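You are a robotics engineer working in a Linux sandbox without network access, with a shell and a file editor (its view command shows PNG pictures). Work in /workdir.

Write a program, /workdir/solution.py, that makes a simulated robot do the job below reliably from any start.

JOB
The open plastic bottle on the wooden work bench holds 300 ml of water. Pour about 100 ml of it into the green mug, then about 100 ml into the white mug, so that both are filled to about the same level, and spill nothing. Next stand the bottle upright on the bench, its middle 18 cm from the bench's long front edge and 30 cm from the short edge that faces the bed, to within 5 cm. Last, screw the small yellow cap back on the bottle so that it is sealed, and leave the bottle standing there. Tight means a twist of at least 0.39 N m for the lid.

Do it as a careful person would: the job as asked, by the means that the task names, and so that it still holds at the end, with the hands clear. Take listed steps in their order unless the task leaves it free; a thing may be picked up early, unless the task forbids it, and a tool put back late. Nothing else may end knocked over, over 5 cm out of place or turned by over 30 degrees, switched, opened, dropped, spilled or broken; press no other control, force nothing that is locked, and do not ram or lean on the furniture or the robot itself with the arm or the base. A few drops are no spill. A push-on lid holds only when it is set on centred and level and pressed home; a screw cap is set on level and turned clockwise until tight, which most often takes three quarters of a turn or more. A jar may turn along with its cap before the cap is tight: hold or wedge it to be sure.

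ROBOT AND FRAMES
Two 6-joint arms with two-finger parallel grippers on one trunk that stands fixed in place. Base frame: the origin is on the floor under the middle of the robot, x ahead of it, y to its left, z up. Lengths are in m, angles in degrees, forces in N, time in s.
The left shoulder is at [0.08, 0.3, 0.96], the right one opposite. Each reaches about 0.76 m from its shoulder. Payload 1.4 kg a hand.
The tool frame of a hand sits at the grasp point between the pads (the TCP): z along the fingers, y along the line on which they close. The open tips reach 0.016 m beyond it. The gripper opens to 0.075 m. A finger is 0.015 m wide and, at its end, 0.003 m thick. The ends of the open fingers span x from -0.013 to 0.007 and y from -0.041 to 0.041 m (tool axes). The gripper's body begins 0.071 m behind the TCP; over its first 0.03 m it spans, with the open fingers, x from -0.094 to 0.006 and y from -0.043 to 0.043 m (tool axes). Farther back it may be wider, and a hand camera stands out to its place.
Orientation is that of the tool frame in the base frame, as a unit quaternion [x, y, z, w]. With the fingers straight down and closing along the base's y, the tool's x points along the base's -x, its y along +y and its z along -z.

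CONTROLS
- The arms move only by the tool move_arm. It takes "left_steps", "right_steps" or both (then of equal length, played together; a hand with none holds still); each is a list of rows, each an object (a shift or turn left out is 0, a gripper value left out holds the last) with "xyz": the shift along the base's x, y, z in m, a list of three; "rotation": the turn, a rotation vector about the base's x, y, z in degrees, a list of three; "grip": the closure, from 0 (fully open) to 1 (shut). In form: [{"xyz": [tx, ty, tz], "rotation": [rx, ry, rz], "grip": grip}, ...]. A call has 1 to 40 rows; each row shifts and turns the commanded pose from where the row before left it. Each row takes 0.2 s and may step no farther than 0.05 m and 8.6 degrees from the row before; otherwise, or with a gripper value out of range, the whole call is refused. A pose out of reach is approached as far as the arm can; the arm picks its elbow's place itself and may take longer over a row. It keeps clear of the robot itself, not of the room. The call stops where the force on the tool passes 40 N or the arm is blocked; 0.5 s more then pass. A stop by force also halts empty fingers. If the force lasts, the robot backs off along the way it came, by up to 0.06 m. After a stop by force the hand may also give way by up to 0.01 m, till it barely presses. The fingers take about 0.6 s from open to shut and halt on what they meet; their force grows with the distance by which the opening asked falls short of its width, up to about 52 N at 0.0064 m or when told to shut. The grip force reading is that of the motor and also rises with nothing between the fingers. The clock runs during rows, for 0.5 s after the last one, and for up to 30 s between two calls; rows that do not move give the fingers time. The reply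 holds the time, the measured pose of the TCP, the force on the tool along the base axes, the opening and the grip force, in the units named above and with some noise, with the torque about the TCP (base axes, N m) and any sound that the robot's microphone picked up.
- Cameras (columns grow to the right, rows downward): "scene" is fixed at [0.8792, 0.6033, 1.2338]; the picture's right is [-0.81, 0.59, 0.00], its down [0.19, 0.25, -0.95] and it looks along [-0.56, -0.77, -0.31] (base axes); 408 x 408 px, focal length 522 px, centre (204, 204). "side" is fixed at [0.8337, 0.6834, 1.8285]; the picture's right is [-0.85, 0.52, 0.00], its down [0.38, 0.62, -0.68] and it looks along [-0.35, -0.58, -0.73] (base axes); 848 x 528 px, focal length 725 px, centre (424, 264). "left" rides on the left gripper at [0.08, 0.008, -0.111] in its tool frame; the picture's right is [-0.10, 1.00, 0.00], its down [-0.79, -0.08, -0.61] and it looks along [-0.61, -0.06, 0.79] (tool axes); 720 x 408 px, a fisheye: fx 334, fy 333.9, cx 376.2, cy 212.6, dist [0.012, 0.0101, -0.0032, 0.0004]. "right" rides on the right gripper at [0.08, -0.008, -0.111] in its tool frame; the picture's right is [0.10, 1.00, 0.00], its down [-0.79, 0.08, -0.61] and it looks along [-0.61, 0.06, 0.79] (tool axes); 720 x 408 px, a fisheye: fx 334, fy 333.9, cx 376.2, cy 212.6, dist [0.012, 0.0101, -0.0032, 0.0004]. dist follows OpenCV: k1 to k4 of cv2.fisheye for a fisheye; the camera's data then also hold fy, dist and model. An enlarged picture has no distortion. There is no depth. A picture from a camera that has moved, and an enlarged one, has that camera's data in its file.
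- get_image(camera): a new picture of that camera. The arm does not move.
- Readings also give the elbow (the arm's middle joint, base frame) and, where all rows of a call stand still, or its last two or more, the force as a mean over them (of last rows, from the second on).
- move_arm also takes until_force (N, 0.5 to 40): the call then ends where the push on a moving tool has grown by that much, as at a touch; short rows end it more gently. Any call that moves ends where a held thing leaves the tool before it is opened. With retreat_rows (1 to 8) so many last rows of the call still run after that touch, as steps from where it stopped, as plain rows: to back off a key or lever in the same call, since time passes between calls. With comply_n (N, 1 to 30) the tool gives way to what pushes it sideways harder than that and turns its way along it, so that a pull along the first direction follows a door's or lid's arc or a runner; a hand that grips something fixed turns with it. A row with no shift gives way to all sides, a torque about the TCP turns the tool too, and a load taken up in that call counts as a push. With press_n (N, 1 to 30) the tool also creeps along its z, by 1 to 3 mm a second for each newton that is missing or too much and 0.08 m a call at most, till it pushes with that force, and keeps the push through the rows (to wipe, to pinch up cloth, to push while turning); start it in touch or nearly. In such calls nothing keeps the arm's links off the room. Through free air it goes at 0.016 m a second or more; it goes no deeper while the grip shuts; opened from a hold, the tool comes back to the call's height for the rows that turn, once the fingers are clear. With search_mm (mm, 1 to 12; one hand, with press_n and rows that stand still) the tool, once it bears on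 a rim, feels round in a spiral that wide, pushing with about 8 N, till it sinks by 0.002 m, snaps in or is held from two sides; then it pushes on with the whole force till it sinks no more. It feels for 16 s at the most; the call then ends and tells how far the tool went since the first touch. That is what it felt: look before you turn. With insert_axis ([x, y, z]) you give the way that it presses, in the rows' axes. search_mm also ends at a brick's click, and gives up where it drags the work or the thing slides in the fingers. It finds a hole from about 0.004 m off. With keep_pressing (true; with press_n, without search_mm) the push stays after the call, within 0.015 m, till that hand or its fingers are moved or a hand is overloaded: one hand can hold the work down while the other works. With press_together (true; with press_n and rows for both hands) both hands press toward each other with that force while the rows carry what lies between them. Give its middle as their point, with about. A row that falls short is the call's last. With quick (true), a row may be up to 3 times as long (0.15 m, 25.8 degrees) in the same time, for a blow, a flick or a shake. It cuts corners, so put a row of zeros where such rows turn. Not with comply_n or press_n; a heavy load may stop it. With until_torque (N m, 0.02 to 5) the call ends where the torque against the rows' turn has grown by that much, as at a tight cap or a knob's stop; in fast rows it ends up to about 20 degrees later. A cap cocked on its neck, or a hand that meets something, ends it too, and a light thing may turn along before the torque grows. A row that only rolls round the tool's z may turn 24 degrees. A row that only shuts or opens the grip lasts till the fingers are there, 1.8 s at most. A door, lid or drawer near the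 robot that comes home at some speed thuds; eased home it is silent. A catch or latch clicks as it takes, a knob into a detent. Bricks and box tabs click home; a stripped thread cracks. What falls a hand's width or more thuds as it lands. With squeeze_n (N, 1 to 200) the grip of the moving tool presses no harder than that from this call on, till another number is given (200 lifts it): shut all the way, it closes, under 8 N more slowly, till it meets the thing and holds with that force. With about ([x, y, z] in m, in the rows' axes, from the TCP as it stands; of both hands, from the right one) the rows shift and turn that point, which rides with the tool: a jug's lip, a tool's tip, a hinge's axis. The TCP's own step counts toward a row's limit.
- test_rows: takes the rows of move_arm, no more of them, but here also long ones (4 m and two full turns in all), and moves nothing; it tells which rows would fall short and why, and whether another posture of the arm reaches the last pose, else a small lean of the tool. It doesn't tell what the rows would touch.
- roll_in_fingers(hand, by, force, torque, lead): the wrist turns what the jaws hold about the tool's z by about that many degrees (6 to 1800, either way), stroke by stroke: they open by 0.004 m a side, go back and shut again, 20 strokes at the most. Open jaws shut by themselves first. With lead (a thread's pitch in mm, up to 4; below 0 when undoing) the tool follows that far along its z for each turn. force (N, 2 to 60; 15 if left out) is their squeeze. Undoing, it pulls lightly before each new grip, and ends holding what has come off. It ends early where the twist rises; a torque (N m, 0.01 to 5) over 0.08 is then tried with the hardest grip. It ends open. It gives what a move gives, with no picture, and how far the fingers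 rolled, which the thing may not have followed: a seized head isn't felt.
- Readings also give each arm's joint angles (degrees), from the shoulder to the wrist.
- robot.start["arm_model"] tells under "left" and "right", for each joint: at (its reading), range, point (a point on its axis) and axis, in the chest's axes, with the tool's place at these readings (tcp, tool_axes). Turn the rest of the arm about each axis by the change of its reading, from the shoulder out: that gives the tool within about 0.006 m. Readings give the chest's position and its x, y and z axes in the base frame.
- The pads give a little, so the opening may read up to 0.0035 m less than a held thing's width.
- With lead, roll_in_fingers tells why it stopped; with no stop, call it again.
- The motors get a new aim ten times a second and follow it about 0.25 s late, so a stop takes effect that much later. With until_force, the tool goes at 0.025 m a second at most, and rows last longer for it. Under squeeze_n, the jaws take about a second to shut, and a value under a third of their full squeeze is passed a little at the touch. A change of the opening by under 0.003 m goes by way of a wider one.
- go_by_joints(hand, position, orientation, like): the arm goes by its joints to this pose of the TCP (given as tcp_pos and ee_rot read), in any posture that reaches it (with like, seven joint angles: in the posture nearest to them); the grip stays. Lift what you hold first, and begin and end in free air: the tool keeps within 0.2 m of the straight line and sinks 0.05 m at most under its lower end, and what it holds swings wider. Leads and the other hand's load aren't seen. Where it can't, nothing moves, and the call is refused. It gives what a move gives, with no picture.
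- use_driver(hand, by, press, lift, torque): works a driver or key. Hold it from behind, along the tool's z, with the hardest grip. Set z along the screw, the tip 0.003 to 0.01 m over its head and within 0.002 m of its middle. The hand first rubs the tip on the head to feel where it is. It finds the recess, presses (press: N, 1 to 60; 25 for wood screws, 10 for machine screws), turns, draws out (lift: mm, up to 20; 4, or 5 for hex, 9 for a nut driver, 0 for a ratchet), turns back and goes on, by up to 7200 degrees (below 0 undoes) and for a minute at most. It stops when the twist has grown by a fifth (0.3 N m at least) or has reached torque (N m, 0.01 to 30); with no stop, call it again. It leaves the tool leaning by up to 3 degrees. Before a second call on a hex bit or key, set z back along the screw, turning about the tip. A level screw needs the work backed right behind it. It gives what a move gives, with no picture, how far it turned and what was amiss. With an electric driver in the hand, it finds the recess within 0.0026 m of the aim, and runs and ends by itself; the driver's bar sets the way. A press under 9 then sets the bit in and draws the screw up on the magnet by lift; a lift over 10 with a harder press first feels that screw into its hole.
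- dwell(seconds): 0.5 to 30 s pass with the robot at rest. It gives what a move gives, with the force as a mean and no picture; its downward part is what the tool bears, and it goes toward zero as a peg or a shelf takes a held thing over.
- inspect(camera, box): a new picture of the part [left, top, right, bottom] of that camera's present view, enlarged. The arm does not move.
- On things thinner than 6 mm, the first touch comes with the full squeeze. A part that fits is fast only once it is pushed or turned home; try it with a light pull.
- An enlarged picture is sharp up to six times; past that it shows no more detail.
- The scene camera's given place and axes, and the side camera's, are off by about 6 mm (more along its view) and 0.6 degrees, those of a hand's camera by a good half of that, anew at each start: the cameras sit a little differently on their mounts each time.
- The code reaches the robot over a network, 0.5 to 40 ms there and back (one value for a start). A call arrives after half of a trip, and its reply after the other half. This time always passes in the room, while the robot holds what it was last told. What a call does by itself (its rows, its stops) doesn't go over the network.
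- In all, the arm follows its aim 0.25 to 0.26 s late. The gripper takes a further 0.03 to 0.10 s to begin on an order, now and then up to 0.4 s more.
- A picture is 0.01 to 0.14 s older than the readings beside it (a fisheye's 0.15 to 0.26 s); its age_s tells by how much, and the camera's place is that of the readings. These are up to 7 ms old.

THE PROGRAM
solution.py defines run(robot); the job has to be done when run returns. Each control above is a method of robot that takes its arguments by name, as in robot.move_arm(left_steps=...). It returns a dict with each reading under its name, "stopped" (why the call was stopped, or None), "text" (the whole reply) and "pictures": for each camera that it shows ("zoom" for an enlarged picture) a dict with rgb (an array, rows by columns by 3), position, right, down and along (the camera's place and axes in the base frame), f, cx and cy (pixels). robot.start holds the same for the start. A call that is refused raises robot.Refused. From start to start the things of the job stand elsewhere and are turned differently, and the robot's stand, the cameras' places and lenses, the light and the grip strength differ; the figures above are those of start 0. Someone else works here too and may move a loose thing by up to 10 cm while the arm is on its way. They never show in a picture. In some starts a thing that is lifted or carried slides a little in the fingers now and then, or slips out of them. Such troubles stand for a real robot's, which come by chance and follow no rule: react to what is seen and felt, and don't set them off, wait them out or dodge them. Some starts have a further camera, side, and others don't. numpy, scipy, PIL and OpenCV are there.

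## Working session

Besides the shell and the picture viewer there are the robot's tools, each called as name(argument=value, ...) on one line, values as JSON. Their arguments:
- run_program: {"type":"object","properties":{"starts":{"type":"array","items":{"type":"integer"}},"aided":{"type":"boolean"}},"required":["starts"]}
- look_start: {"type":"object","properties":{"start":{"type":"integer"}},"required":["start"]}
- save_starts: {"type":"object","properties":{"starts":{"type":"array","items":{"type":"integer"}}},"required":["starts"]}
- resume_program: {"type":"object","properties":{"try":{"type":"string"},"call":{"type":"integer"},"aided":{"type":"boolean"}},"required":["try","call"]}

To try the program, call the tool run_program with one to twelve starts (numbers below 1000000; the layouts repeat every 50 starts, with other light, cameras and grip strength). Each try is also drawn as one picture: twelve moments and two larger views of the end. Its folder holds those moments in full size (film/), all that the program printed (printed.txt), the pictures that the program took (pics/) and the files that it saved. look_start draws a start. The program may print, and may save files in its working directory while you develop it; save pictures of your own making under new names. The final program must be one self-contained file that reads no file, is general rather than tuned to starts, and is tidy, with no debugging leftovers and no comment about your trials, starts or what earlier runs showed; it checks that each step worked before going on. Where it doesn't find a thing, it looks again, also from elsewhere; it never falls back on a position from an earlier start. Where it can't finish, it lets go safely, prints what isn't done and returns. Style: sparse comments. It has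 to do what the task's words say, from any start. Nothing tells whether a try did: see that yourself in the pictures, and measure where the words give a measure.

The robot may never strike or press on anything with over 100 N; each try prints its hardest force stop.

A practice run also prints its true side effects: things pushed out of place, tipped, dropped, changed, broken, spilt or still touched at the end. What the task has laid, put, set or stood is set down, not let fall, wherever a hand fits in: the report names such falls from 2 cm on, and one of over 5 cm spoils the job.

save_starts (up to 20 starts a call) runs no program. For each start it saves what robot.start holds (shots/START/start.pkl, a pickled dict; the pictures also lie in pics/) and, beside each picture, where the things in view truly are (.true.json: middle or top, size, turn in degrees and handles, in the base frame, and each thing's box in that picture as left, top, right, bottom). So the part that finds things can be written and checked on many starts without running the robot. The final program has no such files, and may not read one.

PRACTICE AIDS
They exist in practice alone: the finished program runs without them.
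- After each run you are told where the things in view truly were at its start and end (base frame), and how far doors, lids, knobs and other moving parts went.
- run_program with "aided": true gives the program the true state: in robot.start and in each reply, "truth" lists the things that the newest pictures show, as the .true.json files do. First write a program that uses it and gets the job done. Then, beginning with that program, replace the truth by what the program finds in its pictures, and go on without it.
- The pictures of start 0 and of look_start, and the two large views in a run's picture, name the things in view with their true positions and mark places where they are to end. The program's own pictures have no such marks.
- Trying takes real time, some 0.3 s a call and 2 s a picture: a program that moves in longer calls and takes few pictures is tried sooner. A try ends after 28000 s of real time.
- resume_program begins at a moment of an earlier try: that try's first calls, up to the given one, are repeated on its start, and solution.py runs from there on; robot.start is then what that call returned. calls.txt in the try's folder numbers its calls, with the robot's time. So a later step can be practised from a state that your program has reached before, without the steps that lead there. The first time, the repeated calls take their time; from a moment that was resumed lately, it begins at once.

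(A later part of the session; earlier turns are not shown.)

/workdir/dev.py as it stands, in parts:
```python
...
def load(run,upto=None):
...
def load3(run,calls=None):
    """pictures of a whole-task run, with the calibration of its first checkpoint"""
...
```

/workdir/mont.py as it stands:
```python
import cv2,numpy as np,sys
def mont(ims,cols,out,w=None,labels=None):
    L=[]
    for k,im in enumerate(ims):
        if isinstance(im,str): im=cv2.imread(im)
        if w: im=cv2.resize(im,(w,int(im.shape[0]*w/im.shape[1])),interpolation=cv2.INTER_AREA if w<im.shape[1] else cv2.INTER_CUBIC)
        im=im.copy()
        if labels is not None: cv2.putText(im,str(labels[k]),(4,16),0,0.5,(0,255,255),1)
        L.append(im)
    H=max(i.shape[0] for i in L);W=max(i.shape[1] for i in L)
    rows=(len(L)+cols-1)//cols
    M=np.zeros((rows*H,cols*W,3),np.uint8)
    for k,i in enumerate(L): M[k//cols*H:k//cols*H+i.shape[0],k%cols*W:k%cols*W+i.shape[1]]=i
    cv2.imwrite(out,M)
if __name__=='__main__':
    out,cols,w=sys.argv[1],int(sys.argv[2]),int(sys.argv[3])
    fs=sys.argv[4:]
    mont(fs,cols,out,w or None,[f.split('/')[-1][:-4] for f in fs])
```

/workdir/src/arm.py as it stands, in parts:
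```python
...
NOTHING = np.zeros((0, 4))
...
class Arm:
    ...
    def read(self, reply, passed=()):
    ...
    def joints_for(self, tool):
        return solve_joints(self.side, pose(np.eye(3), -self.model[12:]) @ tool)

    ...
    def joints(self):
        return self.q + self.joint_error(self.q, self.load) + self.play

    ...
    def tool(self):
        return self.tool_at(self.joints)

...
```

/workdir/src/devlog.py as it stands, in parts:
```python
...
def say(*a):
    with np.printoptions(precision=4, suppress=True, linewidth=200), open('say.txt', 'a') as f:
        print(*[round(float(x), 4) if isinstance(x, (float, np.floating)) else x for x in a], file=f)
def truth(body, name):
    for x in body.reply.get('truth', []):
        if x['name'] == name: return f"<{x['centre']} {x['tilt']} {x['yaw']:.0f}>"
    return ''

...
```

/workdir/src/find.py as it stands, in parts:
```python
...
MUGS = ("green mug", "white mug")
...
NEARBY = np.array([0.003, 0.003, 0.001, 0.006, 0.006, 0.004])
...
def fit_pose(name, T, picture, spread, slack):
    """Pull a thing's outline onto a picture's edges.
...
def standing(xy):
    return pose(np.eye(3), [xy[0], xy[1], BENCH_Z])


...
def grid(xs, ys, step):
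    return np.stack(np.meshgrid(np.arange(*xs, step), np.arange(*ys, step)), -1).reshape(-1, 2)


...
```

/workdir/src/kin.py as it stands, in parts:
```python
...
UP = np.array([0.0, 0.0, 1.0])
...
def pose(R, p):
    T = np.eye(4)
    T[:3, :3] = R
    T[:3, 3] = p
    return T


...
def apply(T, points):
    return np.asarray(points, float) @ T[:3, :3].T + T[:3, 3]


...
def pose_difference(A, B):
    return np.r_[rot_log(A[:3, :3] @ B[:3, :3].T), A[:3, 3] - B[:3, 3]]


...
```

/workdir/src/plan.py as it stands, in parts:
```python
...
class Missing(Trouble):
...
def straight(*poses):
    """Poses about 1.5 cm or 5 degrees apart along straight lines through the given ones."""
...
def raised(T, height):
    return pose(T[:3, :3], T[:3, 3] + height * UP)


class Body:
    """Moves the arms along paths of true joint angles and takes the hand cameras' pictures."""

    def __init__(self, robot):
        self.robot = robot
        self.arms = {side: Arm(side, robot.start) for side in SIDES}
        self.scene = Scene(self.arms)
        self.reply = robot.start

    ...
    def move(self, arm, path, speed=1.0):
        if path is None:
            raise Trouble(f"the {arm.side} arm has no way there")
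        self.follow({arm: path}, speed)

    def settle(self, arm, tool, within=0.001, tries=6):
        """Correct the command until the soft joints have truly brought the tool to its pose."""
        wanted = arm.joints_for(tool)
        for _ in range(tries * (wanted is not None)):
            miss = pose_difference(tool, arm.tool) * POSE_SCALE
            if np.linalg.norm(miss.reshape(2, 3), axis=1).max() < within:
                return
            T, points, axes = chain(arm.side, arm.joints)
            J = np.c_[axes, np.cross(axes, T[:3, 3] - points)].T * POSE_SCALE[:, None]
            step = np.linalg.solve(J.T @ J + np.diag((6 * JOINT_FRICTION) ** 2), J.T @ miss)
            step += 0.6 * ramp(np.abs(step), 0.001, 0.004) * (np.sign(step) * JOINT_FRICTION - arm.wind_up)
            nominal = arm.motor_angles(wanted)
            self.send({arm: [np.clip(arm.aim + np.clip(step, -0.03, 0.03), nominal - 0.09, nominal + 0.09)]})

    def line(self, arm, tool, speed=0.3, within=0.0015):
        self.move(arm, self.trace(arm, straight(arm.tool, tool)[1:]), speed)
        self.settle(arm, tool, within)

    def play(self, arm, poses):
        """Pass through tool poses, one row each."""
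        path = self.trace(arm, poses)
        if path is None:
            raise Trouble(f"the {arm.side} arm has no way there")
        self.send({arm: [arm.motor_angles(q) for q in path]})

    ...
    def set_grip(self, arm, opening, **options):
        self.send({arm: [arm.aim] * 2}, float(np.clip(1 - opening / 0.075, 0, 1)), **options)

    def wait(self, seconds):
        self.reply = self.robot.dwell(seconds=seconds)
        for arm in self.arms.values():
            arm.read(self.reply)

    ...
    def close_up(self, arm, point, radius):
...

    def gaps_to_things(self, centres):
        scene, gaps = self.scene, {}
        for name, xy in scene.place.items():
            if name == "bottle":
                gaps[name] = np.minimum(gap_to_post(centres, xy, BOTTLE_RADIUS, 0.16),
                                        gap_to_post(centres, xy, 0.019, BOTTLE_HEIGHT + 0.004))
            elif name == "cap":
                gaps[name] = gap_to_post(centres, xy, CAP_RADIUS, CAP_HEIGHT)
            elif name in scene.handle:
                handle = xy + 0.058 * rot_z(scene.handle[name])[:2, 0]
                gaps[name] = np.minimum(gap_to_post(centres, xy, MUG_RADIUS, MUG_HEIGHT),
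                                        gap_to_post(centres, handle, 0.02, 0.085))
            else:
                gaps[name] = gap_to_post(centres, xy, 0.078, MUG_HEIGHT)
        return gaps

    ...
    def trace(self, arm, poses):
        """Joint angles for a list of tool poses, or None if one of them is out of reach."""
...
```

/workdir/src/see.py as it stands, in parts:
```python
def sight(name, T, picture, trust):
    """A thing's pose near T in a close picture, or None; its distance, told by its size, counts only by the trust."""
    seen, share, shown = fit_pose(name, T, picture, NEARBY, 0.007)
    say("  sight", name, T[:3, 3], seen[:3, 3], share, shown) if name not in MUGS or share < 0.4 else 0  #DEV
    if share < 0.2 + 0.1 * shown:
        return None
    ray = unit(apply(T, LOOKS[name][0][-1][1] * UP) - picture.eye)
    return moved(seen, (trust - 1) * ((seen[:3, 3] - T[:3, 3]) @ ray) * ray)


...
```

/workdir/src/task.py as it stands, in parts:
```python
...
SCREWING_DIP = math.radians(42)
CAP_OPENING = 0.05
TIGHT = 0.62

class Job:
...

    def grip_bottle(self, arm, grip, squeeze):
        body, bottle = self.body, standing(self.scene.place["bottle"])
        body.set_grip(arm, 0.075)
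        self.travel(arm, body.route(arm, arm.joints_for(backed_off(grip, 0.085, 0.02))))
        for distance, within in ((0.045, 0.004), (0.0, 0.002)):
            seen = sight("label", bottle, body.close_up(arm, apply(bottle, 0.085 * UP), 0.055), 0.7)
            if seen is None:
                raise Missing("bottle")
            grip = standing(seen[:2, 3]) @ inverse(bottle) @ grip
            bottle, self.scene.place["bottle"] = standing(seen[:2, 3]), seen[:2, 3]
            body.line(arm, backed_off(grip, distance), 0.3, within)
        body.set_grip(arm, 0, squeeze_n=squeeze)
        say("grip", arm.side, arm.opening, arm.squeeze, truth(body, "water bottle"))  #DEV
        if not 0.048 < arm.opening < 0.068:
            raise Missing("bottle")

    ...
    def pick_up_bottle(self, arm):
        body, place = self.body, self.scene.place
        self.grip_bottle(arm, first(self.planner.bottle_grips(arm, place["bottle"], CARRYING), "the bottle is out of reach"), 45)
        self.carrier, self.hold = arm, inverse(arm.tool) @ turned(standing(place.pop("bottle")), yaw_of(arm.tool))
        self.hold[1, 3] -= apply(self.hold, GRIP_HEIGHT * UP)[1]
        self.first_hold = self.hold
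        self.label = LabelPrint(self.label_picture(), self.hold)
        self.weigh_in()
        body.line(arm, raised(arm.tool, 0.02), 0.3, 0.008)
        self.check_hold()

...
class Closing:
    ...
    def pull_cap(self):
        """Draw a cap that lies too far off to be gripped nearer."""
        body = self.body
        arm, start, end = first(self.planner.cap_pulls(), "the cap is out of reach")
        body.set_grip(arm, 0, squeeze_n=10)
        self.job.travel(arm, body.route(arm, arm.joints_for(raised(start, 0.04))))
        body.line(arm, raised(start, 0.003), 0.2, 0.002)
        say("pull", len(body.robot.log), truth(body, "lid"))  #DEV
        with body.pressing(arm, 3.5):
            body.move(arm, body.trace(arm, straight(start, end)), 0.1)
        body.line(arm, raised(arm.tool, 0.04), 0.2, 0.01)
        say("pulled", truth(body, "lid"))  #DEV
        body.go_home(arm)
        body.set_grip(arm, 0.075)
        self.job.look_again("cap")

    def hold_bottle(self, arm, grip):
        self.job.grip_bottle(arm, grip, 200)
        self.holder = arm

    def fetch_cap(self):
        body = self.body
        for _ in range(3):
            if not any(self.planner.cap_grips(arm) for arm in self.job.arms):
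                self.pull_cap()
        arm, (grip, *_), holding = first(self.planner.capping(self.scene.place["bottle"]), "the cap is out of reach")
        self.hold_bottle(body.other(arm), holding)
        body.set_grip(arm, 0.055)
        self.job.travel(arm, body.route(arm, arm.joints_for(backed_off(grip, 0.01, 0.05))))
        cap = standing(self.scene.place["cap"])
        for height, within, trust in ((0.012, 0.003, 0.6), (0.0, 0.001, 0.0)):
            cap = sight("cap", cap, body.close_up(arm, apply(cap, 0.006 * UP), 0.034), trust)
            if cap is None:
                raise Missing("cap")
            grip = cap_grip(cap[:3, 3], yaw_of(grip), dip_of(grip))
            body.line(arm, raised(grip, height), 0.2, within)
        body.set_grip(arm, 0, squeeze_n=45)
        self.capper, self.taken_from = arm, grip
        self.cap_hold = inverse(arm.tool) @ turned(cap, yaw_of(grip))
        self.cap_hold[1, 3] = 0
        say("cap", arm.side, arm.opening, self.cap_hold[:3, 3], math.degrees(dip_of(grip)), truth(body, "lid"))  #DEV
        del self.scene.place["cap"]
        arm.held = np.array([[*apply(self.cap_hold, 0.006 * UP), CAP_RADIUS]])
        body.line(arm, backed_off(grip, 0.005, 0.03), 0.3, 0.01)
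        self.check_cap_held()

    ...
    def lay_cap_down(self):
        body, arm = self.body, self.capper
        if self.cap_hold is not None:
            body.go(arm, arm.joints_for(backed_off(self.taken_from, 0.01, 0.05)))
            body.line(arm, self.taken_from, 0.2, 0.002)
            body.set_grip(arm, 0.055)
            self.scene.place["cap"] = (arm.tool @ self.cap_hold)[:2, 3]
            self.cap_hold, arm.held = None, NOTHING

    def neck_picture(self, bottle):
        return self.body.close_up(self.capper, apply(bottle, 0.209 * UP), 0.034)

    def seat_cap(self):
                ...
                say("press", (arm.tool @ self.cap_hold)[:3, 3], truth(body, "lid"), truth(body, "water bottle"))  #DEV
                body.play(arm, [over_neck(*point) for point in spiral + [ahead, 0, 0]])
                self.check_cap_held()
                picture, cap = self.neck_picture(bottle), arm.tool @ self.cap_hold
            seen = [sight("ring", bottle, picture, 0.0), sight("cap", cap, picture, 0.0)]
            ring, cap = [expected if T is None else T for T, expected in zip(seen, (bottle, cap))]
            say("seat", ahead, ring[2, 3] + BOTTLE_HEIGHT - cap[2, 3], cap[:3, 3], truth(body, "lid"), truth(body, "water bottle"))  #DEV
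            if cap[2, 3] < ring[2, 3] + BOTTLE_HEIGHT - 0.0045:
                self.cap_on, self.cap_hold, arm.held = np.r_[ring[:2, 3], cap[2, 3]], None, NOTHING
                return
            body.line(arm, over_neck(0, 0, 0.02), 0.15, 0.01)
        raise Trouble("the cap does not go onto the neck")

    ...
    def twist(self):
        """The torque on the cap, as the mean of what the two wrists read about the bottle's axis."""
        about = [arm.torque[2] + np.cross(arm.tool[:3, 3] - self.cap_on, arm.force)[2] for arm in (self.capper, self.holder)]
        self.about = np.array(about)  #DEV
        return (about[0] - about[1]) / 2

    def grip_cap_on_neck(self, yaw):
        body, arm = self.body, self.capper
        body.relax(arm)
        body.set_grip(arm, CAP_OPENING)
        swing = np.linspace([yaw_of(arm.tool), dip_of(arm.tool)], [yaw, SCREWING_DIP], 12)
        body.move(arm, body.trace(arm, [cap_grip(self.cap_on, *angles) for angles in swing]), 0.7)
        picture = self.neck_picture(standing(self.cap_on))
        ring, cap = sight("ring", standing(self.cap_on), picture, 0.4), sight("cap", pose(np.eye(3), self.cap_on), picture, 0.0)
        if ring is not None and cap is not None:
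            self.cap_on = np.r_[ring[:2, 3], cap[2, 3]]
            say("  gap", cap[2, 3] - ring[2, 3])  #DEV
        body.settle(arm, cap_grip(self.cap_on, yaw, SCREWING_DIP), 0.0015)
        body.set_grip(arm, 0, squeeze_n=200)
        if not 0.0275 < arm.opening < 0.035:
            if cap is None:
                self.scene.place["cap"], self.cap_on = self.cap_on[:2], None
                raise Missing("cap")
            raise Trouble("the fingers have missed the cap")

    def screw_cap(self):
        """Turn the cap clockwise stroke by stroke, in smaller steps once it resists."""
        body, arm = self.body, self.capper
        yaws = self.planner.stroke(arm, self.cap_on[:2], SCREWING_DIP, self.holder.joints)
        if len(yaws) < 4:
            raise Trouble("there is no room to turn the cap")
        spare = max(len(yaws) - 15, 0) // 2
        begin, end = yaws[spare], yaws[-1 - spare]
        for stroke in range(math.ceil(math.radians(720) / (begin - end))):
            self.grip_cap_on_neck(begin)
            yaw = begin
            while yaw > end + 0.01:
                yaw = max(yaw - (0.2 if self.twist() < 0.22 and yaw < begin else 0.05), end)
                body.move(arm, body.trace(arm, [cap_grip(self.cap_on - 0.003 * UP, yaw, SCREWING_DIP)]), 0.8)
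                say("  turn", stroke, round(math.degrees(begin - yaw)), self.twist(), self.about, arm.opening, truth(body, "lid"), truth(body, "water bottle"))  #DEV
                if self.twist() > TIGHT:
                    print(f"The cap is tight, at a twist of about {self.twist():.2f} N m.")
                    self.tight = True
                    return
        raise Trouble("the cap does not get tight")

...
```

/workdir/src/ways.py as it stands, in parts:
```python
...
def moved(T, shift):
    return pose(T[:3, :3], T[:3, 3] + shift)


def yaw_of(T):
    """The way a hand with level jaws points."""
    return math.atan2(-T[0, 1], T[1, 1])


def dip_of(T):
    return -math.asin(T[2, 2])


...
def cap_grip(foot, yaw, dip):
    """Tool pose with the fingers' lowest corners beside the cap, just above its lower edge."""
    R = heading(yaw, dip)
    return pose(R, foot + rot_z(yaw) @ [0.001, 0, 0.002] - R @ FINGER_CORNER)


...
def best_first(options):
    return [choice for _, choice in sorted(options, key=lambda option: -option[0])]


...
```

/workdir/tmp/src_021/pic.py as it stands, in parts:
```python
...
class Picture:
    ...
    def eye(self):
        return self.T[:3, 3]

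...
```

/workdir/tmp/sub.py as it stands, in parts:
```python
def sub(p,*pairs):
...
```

```bash
cd /workdir; cat tmp/sub.py; cat > tmp/e1.py <<'E'
exec(open('/workdir/tmp/sub.py').read())
sub('see.py',('''    seen, share, shown = fit_pose(name, T, picture, NEARBY, 0.007)
''','''    fits = []
    for shift in sorted(grid((-0.012, 0.013), (-0.012, 0.013), 0.006), key=np.linalg.norm)[:13]:
        seen, share, shown = fit_pose(name, moved(T, picture.T[:3, :2] @ shift), picture, NEARBY, 0.007)
        fits.append((share - 10 * np.linalg.norm(shift), (seen, share, shown)))
        if share > 0.6 * shown:
            break
    seen, share, shown = best_first(fits)[0]
'''),('seen[:3, 3], share, shown) if name not in MUGS or share < 0.4','seen[:3, 3], share, shown, len(fits)) if name not in MUGS or len(fits) > 1'))
sub('plan.py',('''    def play(self, arm, poses):''','''    def descend(self, arm, tool):
        """Come down to a pose in one sweep, making up on the way for what the joints' friction holds back."""
        above = raised(tool, 0.012)
        self.move(arm, self.trace(arm, straight(arm.tool, raised(tool, 0.025), above)[1:]), 0.2)
        self.move(arm, self.trace(arm, [raised(tool, above[2, 3] - arm.tool[2, 3])]), 0.15)

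    def play(self, arm, poses):'''),
('''        for _ in range(tries * (wanted is not None)):''','''        for _ in range(tries * is_bent(wanted)):'''),
('''class Body:''','''def is_bent(joints):
    """Whether the elbow is bent enough for small corrections to take effect."""
    return joints is not None and joints[2] > math.radians(-55)


class Body:'''),
('''    def gaps_to_things(''','''    def steady_close_up(self, arm, point, radius):
        self.wait(0.5)
        return self.close_up(arm, point, radius)

    def gaps_to_things('''))
sub('task.py',('TIGHT = 0.62','FIRM, TIGHT = 0.53, 0.68'),
('def grip_bottle(self, arm, grip, squeeze):','def grip_bottle(self, arm, grip):'),
('body.close_up(arm, apply(bottle, 0.085 * UP), 0.055)','body.steady_close_up(arm, apply(bottle, 0.085 * UP), 0.058)'),
('squeeze_n=squeeze)','squeeze_n=38)'),
('"the bottle is out of reach"), 45)','"the bottle is out of reach"))'),
('self.job.grip_bottle(arm, grip, 200)','self.job.grip_bottle(arm, grip)'),
('''        for height, within, trust in ((0.012, 0.003, 0.6), (0.0, 0.001, 0.0)):
            cap = sight("cap", cap, body.close_up(arm, apply(cap, 0.006 * UP), 0.034), trust)
            if cap is None:
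                raise Missing("cap")
            grip = cap_grip(cap[:3, 3], yaw_of(grip), dip_of(grip))
            body.line(arm, raised(grip, height), 0.2, within)
''','''        cap = sight("cap", cap, body.steady_close_up(arm, apply(cap, 0.006 * UP), 0.04), 0.5)
        if cap is None:
            raise Missing("cap")
        grips = [cap_grip(cap[:3, 3], yaw_of(grip), dip) for dip in np.linspace(dip_of(grip), math.radians(35), 6)]
        grip = next((grip for grip in grips if is_bent(arm.joints_for(raised(grip, -0.008)))), grips[-1])
        body.descend(arm, raised(grip, -0.001))
        say("descend", pose_difference(arm.tool, grip) * [57, 57, 57, 1000, 1000, 1000], np.degrees(arm.q))  #DEV
'''),
('''            body.line(arm, self.taken_from, 0.2, 0.002)''','''            body.descend(arm, raised(self.taken_from, -0.003))'''),
('''        body.line(arm, raised(start, 0.003), 0.2, 0.002)''','''        body.descend(arm, start)'''),
('return self.body.close_up(self.capper, apply(bottle, 0.209 * UP), 0.034)','return self.body.steady_close_up(self.capper, apply(bottle, 0.209 * UP), 0.034)'),
('np.r_[ring[:2, 3], cap[2, 3]], None, NOTHING','np.r_[(ring + cap)[:2, 3] / 2, ring[2, 3] + CAP_SEAT], None, NOTHING'),
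('CAP_OPENING = 0.05','CAP_OPENING, CAP_SEAT = 0.05, 0.2055'),
('''        picture = self.neck_picture(standing(self.cap_on))
        ring, cap = sight("ring", standing(self.cap_on), picture, 0.4), sight("cap", pose(np.eye(3), self.cap_on), picture, 0.0)
        if ring is not None and cap is not None:
            self.cap_on = np.r_[ring[:2, 3], cap[2, 3]]
            say("  gap", cap[2, 3] - ring[2, 3])  #DEV
''','''        bottle = pose(np.eye(3), self.cap_on - CAP_SEAT * UP)
        picture = self.neck_picture(bottle)
        bottle = sight("ring", bottle, picture, 0.1)
        if bottle is not None:
            self.cap_on = apply(bottle, CAP_SEAT * UP)
'''),
('''        body.set_grip(arm, 0, squeeze_n=200)
''','''        body.set_grip(arm, 0, squeeze_n=80)
        say("  regrip", self.cap_on, arm.opening, arm.squeeze, truth(body, "lid"))  #DEV
'''),
('''            if cap is None:
                self.scene.place["cap"], self.cap_on''','''            if sight("cap", pose(np.eye(3), self.cap_on), picture, 0.0) is None:
                self.scene.place["cap"], self.cap_on'''),
('''        begin, end = yaws[spare], yaws[-1 - spare]
''','''        begin, end, firm_steps = yaws[spare], yaws[-1 - spare], 0
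'''),
('''                if self.twist() > TIGHT:''','''                firm_steps += self.twist() > FIRM
                if self.twist() > TIGHT or firm_steps > 7:'''))
E
python3 tmp/e1.py
cat tmp/nopour.py; cat build.sh
```

```text
def sub(p,*pairs):
    p='/workdir/src/'+p;s=open(p).read()
    for a,b in pairs:
        assert s.count(a)==1,(p,a,s.count(a))
        s=s.replace(a,b)
    open(p,'w').write(s)
def fn(p,name,new):
    import re
    p='/workdir/src/'+p;s=open(p).read()
    m=list(re.finditer(r'^( *)def %s\(.*?\n(?=\n+\\1?\\S|\\Z)'%name,s,re.S|re.M)) if 0 else None
    L=s.split('\n');i=[k for k,l in enumerate(L) if l.lstrip().startswith('def '+name+'(')];assert len(i)==1,(name,i);i=i[0]
    ind=len(L[i])-len(L[i].lstrip());j=i+1
    while j<len(L) and (not L[j].strip() or len(L[j])-len(L[j].lstrip())>ind): j+=1
    while not L[j-1].strip(): j-=1
    L[i:j]=new.strip('\n').split('\n') if new.strip() else []
    if not new.strip(): del L[i]
    open(p,'w').write('\n'.join(L))

SKIP = (1, 2)
#!/bin/bash
cd /workdir; cat src/kin.py src/arm.py src/pic.py src/find.py src/plan.py src/ways.py $(ls src/see.py src/task.py 2>/dev/null) src/devlog.py "$@" > solution.py; python3 -m py_compile solution.py
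```

```bash
cd /workdir; ./build.sh; cat > tmp/t33.py <<'E'
import sys;sys.path.insert(0,'/workdir')
from dev import *
import dev
for run,k,name in [('022_start2',84,'label'),('022_start2',199,'label'),('022_start11',228,'cap'),('022_start29',291,'ring')]:
    job,P,L=load3('runs/'+run,lambda j,n,kw:n=='inspect' and k-3<j<=k+1)
    dev.say=print
    p=P[max(j for j in P if j<=k+1)]
    t=time.time();sight(name,standing(p.notes['point'][:2]),p,1);print(time.time()-t)
E
python3 tmp/t33.py
```

```text
  sight label [0.414 0.052 0.76 ] [0.412 0.055 0.766] 0.90625 1.0 5
0.07975029945373535
  sight label [0.412 0.055 0.76 ] [0.413 0.054 0.765] 0.875 1.0 5
0.0846400260925293
  sight cap [ 0.632 -0.026  0.76 ] [ 0.643 -0.017  0.758] 0.9625 1.0 3
0.0479736328125
  sight ring [ 0.512 -0.048  0.76 ] [ 0.511 -0.047  0.764] 0.578125 1.0 13
0.2459392547607422
```

run_program(starts=[202,211,229,245,207,213,219,224,236,248], aided=true)

```text
start 202: the program ran to its end; ended at 425 s after 358 calls; force stops 0; side effects: none; picture: runs/023_start202/film.png
truly, at the start (base frame, m): water bottle middle [0.489, 0.07, 0.866], turned -116.0 degrees; mug middle [0.438, 0.198, 0.807], turned 93.0 degrees; mug middle [0.427, -0.051, 0.807], turned -172.0 degrees; front of the bench top [0.36, 0.5, 0.76], turned -90.0 degrees; purple sleep mask middle [0.601, 0.33, 0.763], its own corners [[0.569, 0.405, 0.763], [0.541, 0.274, 0.763], [0.628, 0.258, 0.763], [0.655, 0.385, 0.763]], 91% lying open; lid middle [0.59, 0.13, 0.766], turned -90.0 degrees; blue sleep mask middle [0.748, 0.267, 0.768], its own corners [[0.797, 0.269, 0.763], [0.797, 0.269, 0.768], [0.712, 0.29, 0.768], [0.712, 0.291, 0.763]], 46% lying open; purple sleep mask middle [0.596, 0.6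, 0.763], its own corners [[0.54, 0.66, 0.763], [0.559, 0.528, 0.763], [0.646, 0.541, 0.763], [0.628, 0.67, 0.763]], 91% lying open
truly, at the end (base frame, m): water bottle middle [0.405, 0.042, 0.866], turned -143.0 degrees; mug middle [0.438, 0.198, 0.807], turned 93.0 degrees; mug middle [0.427, -0.051, 0.807], turned -172.0 degrees; front of the bench top [0.36, 0.5, 0.76], turned -90.0 degrees; lid middle [0.405, 0.042, 0.97], turned 9.0 degrees
truly, parts that move: upper mask drawer slides from 0 (shut) to 170 (open) mm: 0 at the start, 0 to 0 on the way, 0 at the end; lower mask drawer slides from 0 (shut) to 170 (open) mm: 0 at the start, 0 to 0 on the way, 0 at the end
The green mug holds about 99 ml.
The white mug holds about 96 ml.
The cap is tight, at a twist of about 0.68 N m.
The bottle stands 1.0 cm from its place.

start 211: the program ran to its end; ended at 468 s after 415 calls; force stops 0; side effects: none; picture: runs/023_start211/film.png
truly, at the start (base frame, m): water bottle middle [0.445, -0.005, 0.866], turned -58.0 degrees; mug middle [0.392, 0.168, 0.807], turned -54.0 degrees; mug middle [0.395, -0.25, 0.807], turned -124.0 degrees; front of the bench top [0.41, 0.35, 0.76], turned -90.0 degrees; purple sleep mask middle [0.651, 0.18, 0.763], its own corners [[0.619, 0.255, 0.763], [0.591, 0.124, 0.763], [0.678, 0.108, 0.763], [0.705, 0.235, 0.763]], 91% lying open; purple sleep mask middle [0.646, 0.45, 0.763], its own corners [[0.59, 0.51, 0.763], [0.609, 0.378, 0.763], [0.696, 0.391, 0.763], [0.678, 0.52, 0.763]], 91% lying open; lid middle [0.64, -0.02, 0.766], turned -90.0 degrees
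truly, at the end (base frame, m): water bottle middle [0.465, -0.098, 0.866], turned -118.0 degrees; mug middle [0.392, 0.168, 0.807], turned -54.0 degrees; mug middle [0.395, -0.25, 0.807], turned -123.0 degrees; front of the bench top [0.41, 0.35, 0.76], turned -90.0 degrees; lid middle [0.465, -0.098, 0.97], turned -19.0 degrees
truly, parts that move: upper mask drawer slides from 0 (shut) to 170 (open) mm: 0 at the start, 0 to 0 on the way, 0 at the end; lower mask drawer slides from 0 (shut) to 170 (open) mm: 0 at the start, 0 to 0 on the way, 0 at the end
The green mug holds about 102 ml.
The white mug holds about 106 ml.
The cap is tight, at a twist of about 0.72 N m.
The bottle stands 0.5 cm from its place.

start 229: the program ran to its end; ended at 400 s after 364 calls; force stops 0; side effects: none; picture: runs/023_start229/film.png
truly, at the start (base frame, m): water bottle middle [0.556, -0.117, 0.866], turned 19.0 degrees; mug middle [0.519, 0.096, 0.807], turned -9.0 degrees; mug middle [0.551, -0.273, 0.807], turned -36.0 degrees; front of the bench top [0.46, 0.4, 0.76], turned -90.0 degrees; purple sleep mask middle [0.701, 0.23, 0.763], its own corners [[0.669, 0.305, 0.763], [0.641, 0.174, 0.763], [0.728, 0.158, 0.763], [0.755, 0.285, 0.763]], 91% lying open; purple sleep mask middle [0.696, 0.5, 0.763], its own corners [[0.64, 0.56, 0.763], [0.659, 0.428, 0.763], [0.746, 0.441, 0.763], [0.728, 0.57, 0.763]], 91% lying open; lid middle [0.69, 0.03, 0.766], turned -90.0 degrees
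truly, at the end (base frame, m): water bottle middle [0.511, -0.051, 0.866], turned 29.0 degrees; mug middle [0.519, 0.096, 0.807], turned -9.0 degrees; mug middle [0.551, -0.272, 0.807], turned -36.0 degrees; front of the bench top [0.46, 0.4, 0.76], turned -90.0 degrees; lid middle [0.511, -0.051, 0.97], turned 4.0 degrees
truly, parts that move: upper mask drawer slides from 0 (shut) to 170 (open) mm: 0 at the start, 0 to 0 on the way, 0 at the end; lower mask drawer slides from 0 (shut) to 170 (open) mm: 0 at the start, 0 to 0 on the way, 0 at the end
The green mug holds about 103 ml.
The white mug holds about 103 ml.
The cap is tight, at a twist of about 0.74 N m.
The bottle stands 0.2 cm from its place.

start 245: the program ran to its end; ended at 676 s after 533 calls; force stops 0; side effects: none; picture: runs/023_start245/film.png
truly, at the start (base frame, m): water bottle middle [0.446, -0.12, 0.866], turned 167.0 degrees; mug middle [0.467, 0.086, 0.807], turned 103.0 degrees; mug middle [0.365, -0.253, 0.807], turned -90.0 degrees; front of the bench top [0.36, 0.4, 0.76], turned -90.0 degrees; purple sleep mask middle [0.601, 0.23, 0.763], its own corners [[0.569, 0.305, 0.763], [0.541, 0.174, 0.763], [0.628, 0.158, 0.763], [0.655, 0.285, 0.763]], 91% lying open; purple sleep mask middle [0.596, 0.5, 0.763], its own corners [[0.54, 0.56, 0.763], [0.559, 0.428, 0.763], [0.646, 0.441, 0.763], [0.628, 0.57, 0.763]], 91% lying open; lid middle [0.59, 0.03, 0.766], turned -90.0 degrees; blue sleep mask middle [0.748, 0.167, 0.768], its own corners [[0.797, 0.169, 0.763], [0.797, 0.169, 0.768], [0.712, 0.19, 0.768], [0.712, 0.191, 0.763]], 46% lying open
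truly, at the end (base frame, m): water bottle middle [0.419, -0.047, 0.866], turned 102.0 degrees; mug middle [0.467, 0.086, 0.807], turned 103.0 degrees; mug middle [0.317, -0.168, 0.807], turned -92.0 degrees; front of the bench top [0.36, 0.4, 0.76], turned -90.0 degrees; lid middle [0.419, -0.047, 0.97], turned 1.0 degrees
truly, parts that move: upper mask drawer slides from 0 (shut) to 170 (open) mm: 0 at the start, 0 to 0 on the way, 0 at the end; lower mask drawer slides from 0 (shut) to 170 (open) mm: 0 at the start, 0 to 0 on the way, 0 at the end
Trouble: the bottle has slipped in the fingers.
Trouble: the white mug does not show where it was.
Trouble: the bottle has slipped in the fingers.
The green mug holds about 99 ml.
Trouble: the bottle has slipped in the fingers.
The white mug holds about 105 ml.
The cap is tight, at a twist of about 0.71 N m.
The bottle stands 0.9 cm from its place.

start 207: the program ran to its end; ended at 418 s after 374 calls; force stops 0; side effects: none; picture: runs/023_start207/film.png
truly, at the start (base frame, m): water bottle middle [0.503, 0.07, 0.866], turned 28.0 degrees; mug middle [0.409, 0.211, 0.807], turned 154.0 degrees; mug middle [0.438, -0.195, 0.807], turned -110.0 degrees; front of the bench top [0.41, 0.45, 0.76], turned -90.0 degrees; purple sleep mask middle [0.651, 0.28, 0.763], its own corners [[0.619, 0.355, 0.763], [0.591, 0.224, 0.763], [0.678, 0.208, 0.763], [0.705, 0.335, 0.763]], 91% lying open; lid middle [0.64, 0.08, 0.766], turned -90.0 degrees; purple sleep mask middle [0.646, 0.55, 0.763], its own corners [[0.59, 0.61, 0.763], [0.609, 0.478, 0.763], [0.696, 0.491, 0.763], [0.678, 0.62, 0.763]], 91% lying open; blue sleep mask middle [0.798, 0.217, 0.768], its own corners [[0.847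, 0.219, 0.763], [0.847, 0.219, 0.768], [0.762, 0.24, 0.768], [0.762, 0.241, 0.763]], 46% lying open
truly, at the end (base frame, m): water bottle middle [0.463, 0.001, 0.866], turned 22.0 degrees; mug middle [0.409, 0.211, 0.807], turned 154.0 degrees; mug middle [0.438, -0.195, 0.807], turned -110.0 degrees; front of the bench top [0.41, 0.45, 0.76], turned -90.0 degrees; lid middle [0.463, 0.001, 0.97], turned -40.0 degrees
truly, parts that move: upper mask drawer slides from 0 (shut) to 170 (open) mm: 0 at the start, 0 to 0 on the way, 0 at the end; lower mask drawer slides from 0 (shut) to 170 (open) mm: 0 at the start, 0 to 0 on the way, 0 at the end
The green mug holds about 96 ml.
The white mug holds about 101 ml.
The cap is tight, at a twist of about 0.72 N m.
The bottle stands 0.4 cm from its place.

start 213: the program ran to its end; ended at 522 s after 442 calls; force stops 0; side effects: none; picture: runs/023_start213/film.png
truly, at the start (base frame, m): water bottle middle [0.575, 0.11, 0.866], turned 3.0 degrees; mug middle [0.443, 0.111, 0.807], turned -139.0 degrees; mug middle [0.51, -0.178, 0.807], turned 140.0 degrees; front of the bench top [0.46, 0.45, 0.76], turned -90.0 degrees; right bench drawer middle [0.578, 0.229, 0.646], slid to 0.0 (shut 0.0, open 0.39); purple sleep mask middle [0.701, 0.28, 0.763], its own corners [[0.669, 0.355, 0.763], [0.641, 0.224, 0.763], [0.728, 0.208, 0.763], [0.755, 0.335, 0.763]], 91% lying open; lid middle [0.69, 0.08, 0.766], turned -90.0 degrees; purple sleep mask middle [0.696, 0.55, 0.763], its own corners [[0.64, 0.61, 0.763], [0.659, 0.478, 0.763], [0.746, 0.491, 0.763], [0.728, 0.62, 0.763]], 91% lying open
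truly, at the end (base frame, m): water bottle middle [0.512, 0.003, 0.866], turned -63.0 degrees; mug middle [0.443, 0.111, 0.807], turned -139.0 degrees; mug middle [0.51, -0.178, 0.807], turned 140.0 degrees; front of the bench top [0.46, 0.45, 0.76], turned -90.0 degrees; lid middle [0.512, 0.003, 0.97], turned -25.0 degrees
truly, parts that move: right bench drawer slides from 0 (shut) to 390 (open) mm: 0 at the start, 0 to 0 on the way, 0 at the end; upper mask drawer slides from 0 (shut) to 170 (open) mm: 0 at the start, 0 to 0 on the way, 0 at the end; lower mask drawer slides from 0 (shut) to 170 (open) mm: 0 at the start, 0 to 0 on the way, 0 at the end
The green mug holds about 104 ml.
The water's level does not show well in the white mug; going by the bottle's tilt.
The white mug holds about 104 ml.
Trouble: the bottle does not show where it was.
The cap is tight, at a twist of about 0.71 N m.
The bottle stands 0.3 cm from its place.

start 219: the program ran to its end; ended at 541 s after 496 calls; force stops 0; side effects: none; picture: runs/023_start219/film.png
truly, at the start (base frame, m): water bottle middle [0.515, 0.14, 0.866], turned -123.0 degrees; mug middle [0.494, 0.339, 0.807], turned -50.0 degrees; mug middle [0.486, -0.18, 0.807], turned 86.0 degrees; front of the bench top [0.46, 0.5, 0.76], turned -90.0 degrees; right bench drawer middle [0.578, 0.279, 0.646], slid to 0.0 (shut 0.0, open 0.39); purple sleep mask middle [0.701, 0.33, 0.763], its own corners [[0.669, 0.405, 0.763], [0.641, 0.274, 0.763], [0.728, 0.258, 0.763], [0.755, 0.385, 0.763]], 91% lying open; lid middle [0.69, 0.13, 0.766], turned -90.0 degrees; purple sleep mask middle [0.696, 0.6, 0.763], its own corners [[0.64, 0.66, 0.763], [0.659, 0.528, 0.763], [0.746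, 0.541, 0.763], [0.728, 0.67, 0.763]], 91% lying open
truly, at the end (base frame, m): water bottle middle [0.515, 0.051, 0.866], turned -177.0 degrees; mug middle [0.494, 0.339, 0.807], turned -50.0 degrees; mug middle [0.486, -0.18, 0.807], turned 86.0 degrees; front of the bench top [0.46, 0.5, 0.76], turned -90.0 degrees; lid middle [0.515, 0.051, 0.97], turned -35.0 degrees
truly, parts that move: right bench drawer slides from 0 (shut) to 390 (open) mm: 0 at the start, 0 to 0 on the way, 0 at the end; left bench drawer slides from 0 (shut) to 390 (open) mm: 0 at the start, 0 to 0 on the way, 0 at the end; upper mask drawer slides from 0 (shut) to 170 (open) mm: 0 at the start, 0 to 0 on the way, 0 at the end; lower mask drawer slides from 0 (shut) to 170 (open) mm: 0 at the start, 0 to 0 on the way, 0 at the end
The green mug holds about 100 ml.
Trouble: the bottle has slipped in the fingers.
The white mug holds about 93 ml.
The cap is tight, at a twist of about 0.73 N m.
The bottle stands 0.6 cm from its place.

start 224: the program ran to its end; ended at 804 s after 667 calls; force stops 0; side effects: none; picture: runs/023_start224/film.png
truly, at the start (base frame, m): water bottle middle [0.523, 0.121, 0.866], turned -115.0 degrees; mug middle [0.443, 0.281, 0.807], turned 30.0 degrees; mug middle [0.449, -0.146, 0.807], turned -97.0 degrees; front of the bench top [0.41, 0.5, 0.76], turned -90.0 degrees; purple sleep mask middle [0.651, 0.33, 0.763], its own corners [[0.619, 0.405, 0.763], [0.591, 0.274, 0.763], [0.678, 0.258, 0.763], [0.705, 0.385, 0.763]], 91% lying open; lid middle [0.64, 0.13, 0.766], turned -90.0 degrees; purple sleep mask middle [0.646, 0.6, 0.763], its own corners [[0.59, 0.66, 0.763], [0.609, 0.528, 0.763], [0.696,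 0.541, 0.763], [0.678, 0.67, 0.763]], 91% lying open; blue sleep mask middle [0.798, 0.267, 0.768], its own corners [[0.847, 0.269, 0.763], [0.847, 0.269, 0.768], [0.762, 0.29, 0.768], [0.762, 0.291, 0.763]], 46% lying open
truly, at the end (base frame, m): water bottle middle [0.46, 0.048, 0.866], turned -114.0 degrees; mug middle [0.443, 0.281, 0.807], turned 31.0 degrees; mug middle [0.449, -0.146, 0.807], turned -97.0 degrees; front of the bench top [0.41, 0.5, 0.76], turned -90.0 degrees; lid middle [0.46, 0.048, 0.97], turned -44.0 degrees
truly, parts that move: right bench drawer slides from 0 (shut) to 390 (open) mm: 0 at the start, 0 to 0 on the way, 0 at the end; upper mask drawer slides from 0 (shut) to 170 (open) mm: 0 at the start, 0 to 0 on the way, 0 at the end; lower mask drawer slides from 0 (shut) to 170 (open) mm: 0 at the start, 0 to 0 on the way, 0 at the end
The green mug holds about 102 ml.
The white mug holds about 95 ml.
Trouble: the bottle does not show where it was.
Trouble: the bottle does not show where it was.
Trouble: the bottle does not show where it was.
Trouble: the bottle does not show where it was.
Trouble: the bottle does not show where it was.
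Trouble: the bottle does not show where it was.
The cap is tight, at a twist of about 0.69 N m.
The bottle stands 0.2 cm from its place.

start 236: the program ran to its end; ended at 414 s after 341 calls; force stops 0; side effects: none; picture: runs/023_start236/film.png
truly, at the start (base frame, m): water bottle middle [0.529, -0.055, 0.866], turned -37.0 degrees; mug middle [0.381, 0.254, 0.807], turned 150.0 degrees; mug middle [0.507, -0.241, 0.807], turned 143.0 degrees; front of the bench top [0.41, 0.45, 0.76], turned -90.0 degrees; purple sleep mask middle [0.651, 0.28, 0.763], its own corners [[0.619, 0.355, 0.763], [0.591, 0.224, 0.763], [0.678, 0.208, 0.763], [0.705, 0.335, 0.763]], 91% lying open; lid middle [0.64, 0.08, 0.766], turned -90.0 degrees; purple sleep mask middle [0.646, 0.55, 0.763], its own corners [[0.59, 0.61, 0.763], [0.609, 0.478, 0.763], [0.696, 0.491, 0.763], [0.678, 0.62, 0.763]], 91% lying open; blue sleep mask middle [0.798, 0.217, 0.768], its own corners [[0.847, 0.219, 0.763], [0.847, 0.219, 0.768], [0.762, 0.24, 0.768], [0.762, 0.241, 0.763]], 46% lying open
truly, at the end (base frame, m): water bottle middle [0.449, -0.009, 0.866], turned -36.0 degrees; mug middle [0.381, 0.254, 0.807], turned 150.0 degrees; mug middle [0.596, -0.197, 0.807], turned 140.0 degrees; front of the bench top [0.41, 0.45, 0.76], turned -90.0 degrees; lid middle [0.449, -0.009, 0.97], turned -42.0 degrees
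truly, parts that move: upper mask drawer slides from 0 (shut) to 170 (open) mm: 0 at the start, 0 to 0 on the way, 0 at the end; lower mask drawer slides from 0 (shut) to 170 (open) mm: 0 at the start, 0 to 0 on the way, 0 at the end
Trouble: the white mug does not show where it was.
The green mug holds about 99 ml.
The white mug holds about 171 ml.
The cap is tight, at a twist of about 0.71 N m.
The bottle stands 1.6 cm from its place.

start 248: the program ran to its end; ended at 625 s after 396 calls; force stops 0; side effects: water bottle tipped; spilled 62 ml or g; mug was pushed out of place; something was spilt; picture: runs/023_start248/film.png
truly, at the start (base frame, m): water bottle middle [0.474, 0.17, 0.866], turned 67.0 degrees; mug middle [0.476, 0.306, 0.807], turned 75.0 degrees; mug middle [0.411, -0.158, 0.807], turned 84.0 degrees; front of the bench top [0.41, 0.5, 0.76], turned -90.0 degrees; purple sleep mask middle [0.651, 0.33, 0.763], its own corners [[0.619, 0.405, 0.763], [0.591, 0.274, 0.763], [0.678, 0.258, 0.763], [0.705, 0.385, 0.763]], 91% lying open; lid middle [0.64, 0.13, 0.766], turned -90.0 degrees; purple sleep mask middle [0.646, 0.6, 0.763], its own corners [[0.59, 0.66, 0.763], [0.609, 0.528, 0.763], [0.696, 0.541, 0.763], [0.678, 0.67, 0.763]], 91% lying open; blue sleep mask middle [0.798, 0.267, 0.768], its own corners [[0.847, 0.269, 0.763], [0.847, 0.269, 0.768], [0.762, 0.29, 0.768], [0.762, 0.291, 0.763]], 46% lying open
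truly, at the end (base frame, m): water bottle middle [0.457, -0.089, 0.791], turned 93.0 degrees; mug middle [0.476, 0.306, 0.807], turned 75.0 degrees; mug middle [0.448, -0.171, 0.807], turned 46.0 degrees; front of the bench top [0.41, 0.5, 0.76], turned -90.0 degrees
truly, parts that move: right bench drawer slides from 0 (shut) to 390 (open) mm: 0 at the start, 0 to 0 on the way, 0 at the end; upper mask drawer slides from 0 (shut) to 170 (open) mm: 0 at the start, 0 to 0 on the way, 0 at the end
The green mug holds about 101 ml.
Trouble: the bottle has slipped in the fingers.
Trouble: the right arm has no clear way.
Trouble: the right arm has no clear way.
Trouble: the bottle does not show where it was.
Trouble: the bottle does not show where it was.
Trouble: the bottle does not show where it was.
Trouble: the bottle does not show where it was.
Trouble: the bottle does not show where it was.
Trouble: the bottle does not show where it was.
Giving up: the bottle does not show where it was. Not done: pour into the white mug, stand the bottle at its place, screw the cap on.
```

```bash
cd /workdir; grep -v review runs/023_start248/say.txt | awk '/fill white/{f=1} f' | head -50 | cut -c1-200; python3 - <<'E'
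import pickle,glob
for f in sorted(glob.glob('runs/023*/log.pkl')):
    L=pickle.load(open(f,'rb'))
    for k,(n,kw,o) in enumerate(L):
        h=[l for l in o.get('text','').split('\n') if 'heard' in l]
        if h or o.get('stopped'): print(f[5:-8],k,h,o.get('stopped'))
E
```

```text
fill white mug right [300.  45.]
  hold 199 0.7756 0.002 2.2143 0.0585 [0.431  0.1097 0.8768] 1.4104 <[0.428, 0.111, 0.875] 1 50>
  hold 202 0.5596 0.006 2.7575 0.0585 [0.4064 0.0569 0.8752] 2.344 <[0.405, 0.057, 0.874] 3 36>
  hold 205 0.595 0.0055 3.5894 0.0585 [0.3831 0.0048 0.8786] 3.1571 <[0.382, 0.004, 0.878] 3 21>
  hold 208 0.5793 0.0068 1.5961 0.0585 [ 0.3606 -0.0461  0.8769] 1.2401 <[0.36, -0.048, 0.878] 3 7>
  hold 211 0.6609 0.0038 5.7565 0.0585 [ 0.349  -0.0729  0.8789] 5.4424 <[0.348, -0.076, 0.878] 3 0>
  level 214 246.9 0.0 5.4246 None 0.0037 0 <[0.348, -0.076, 0.878] 3 0>
  hold 216 0.6717 0.0066 9.2906 0.0585 [ 0.3527 -0.0797  0.8692] 51.7892 <[0.353, -0.081, 0.867] 54 11>
TROUBLE 217 260.2 the bottle has slipped in the fingers
  down 0.001 0.0015 <[0.348, -0.081, 0.867] 2 -1>
  down 0.006 0.001 <[0.35, -0.08, 0.867] 2 -1>
TROUBLE 226 273.8 the right arm has no clear way
TROUBLE 232 291.7 the right arm has no clear way
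  sight label [ 0.3503 -0.0766  0.76  ] [ 0.3483 -0.079   0.7459] 0.2812 0.9219 13
TROUBLE 265 347.1 the bottle does not show where it was
TROUBLE 289 397.6 the bottle does not show where it was
TROUBLE 313 441.5 the bottle does not show where it was
TROUBLE 340 515.1 the bottle does not show where it was
TROUBLE 369 577.9 the bottle does not show where it was
TROUBLE 396 624.1 the bottle does not show where it was
```

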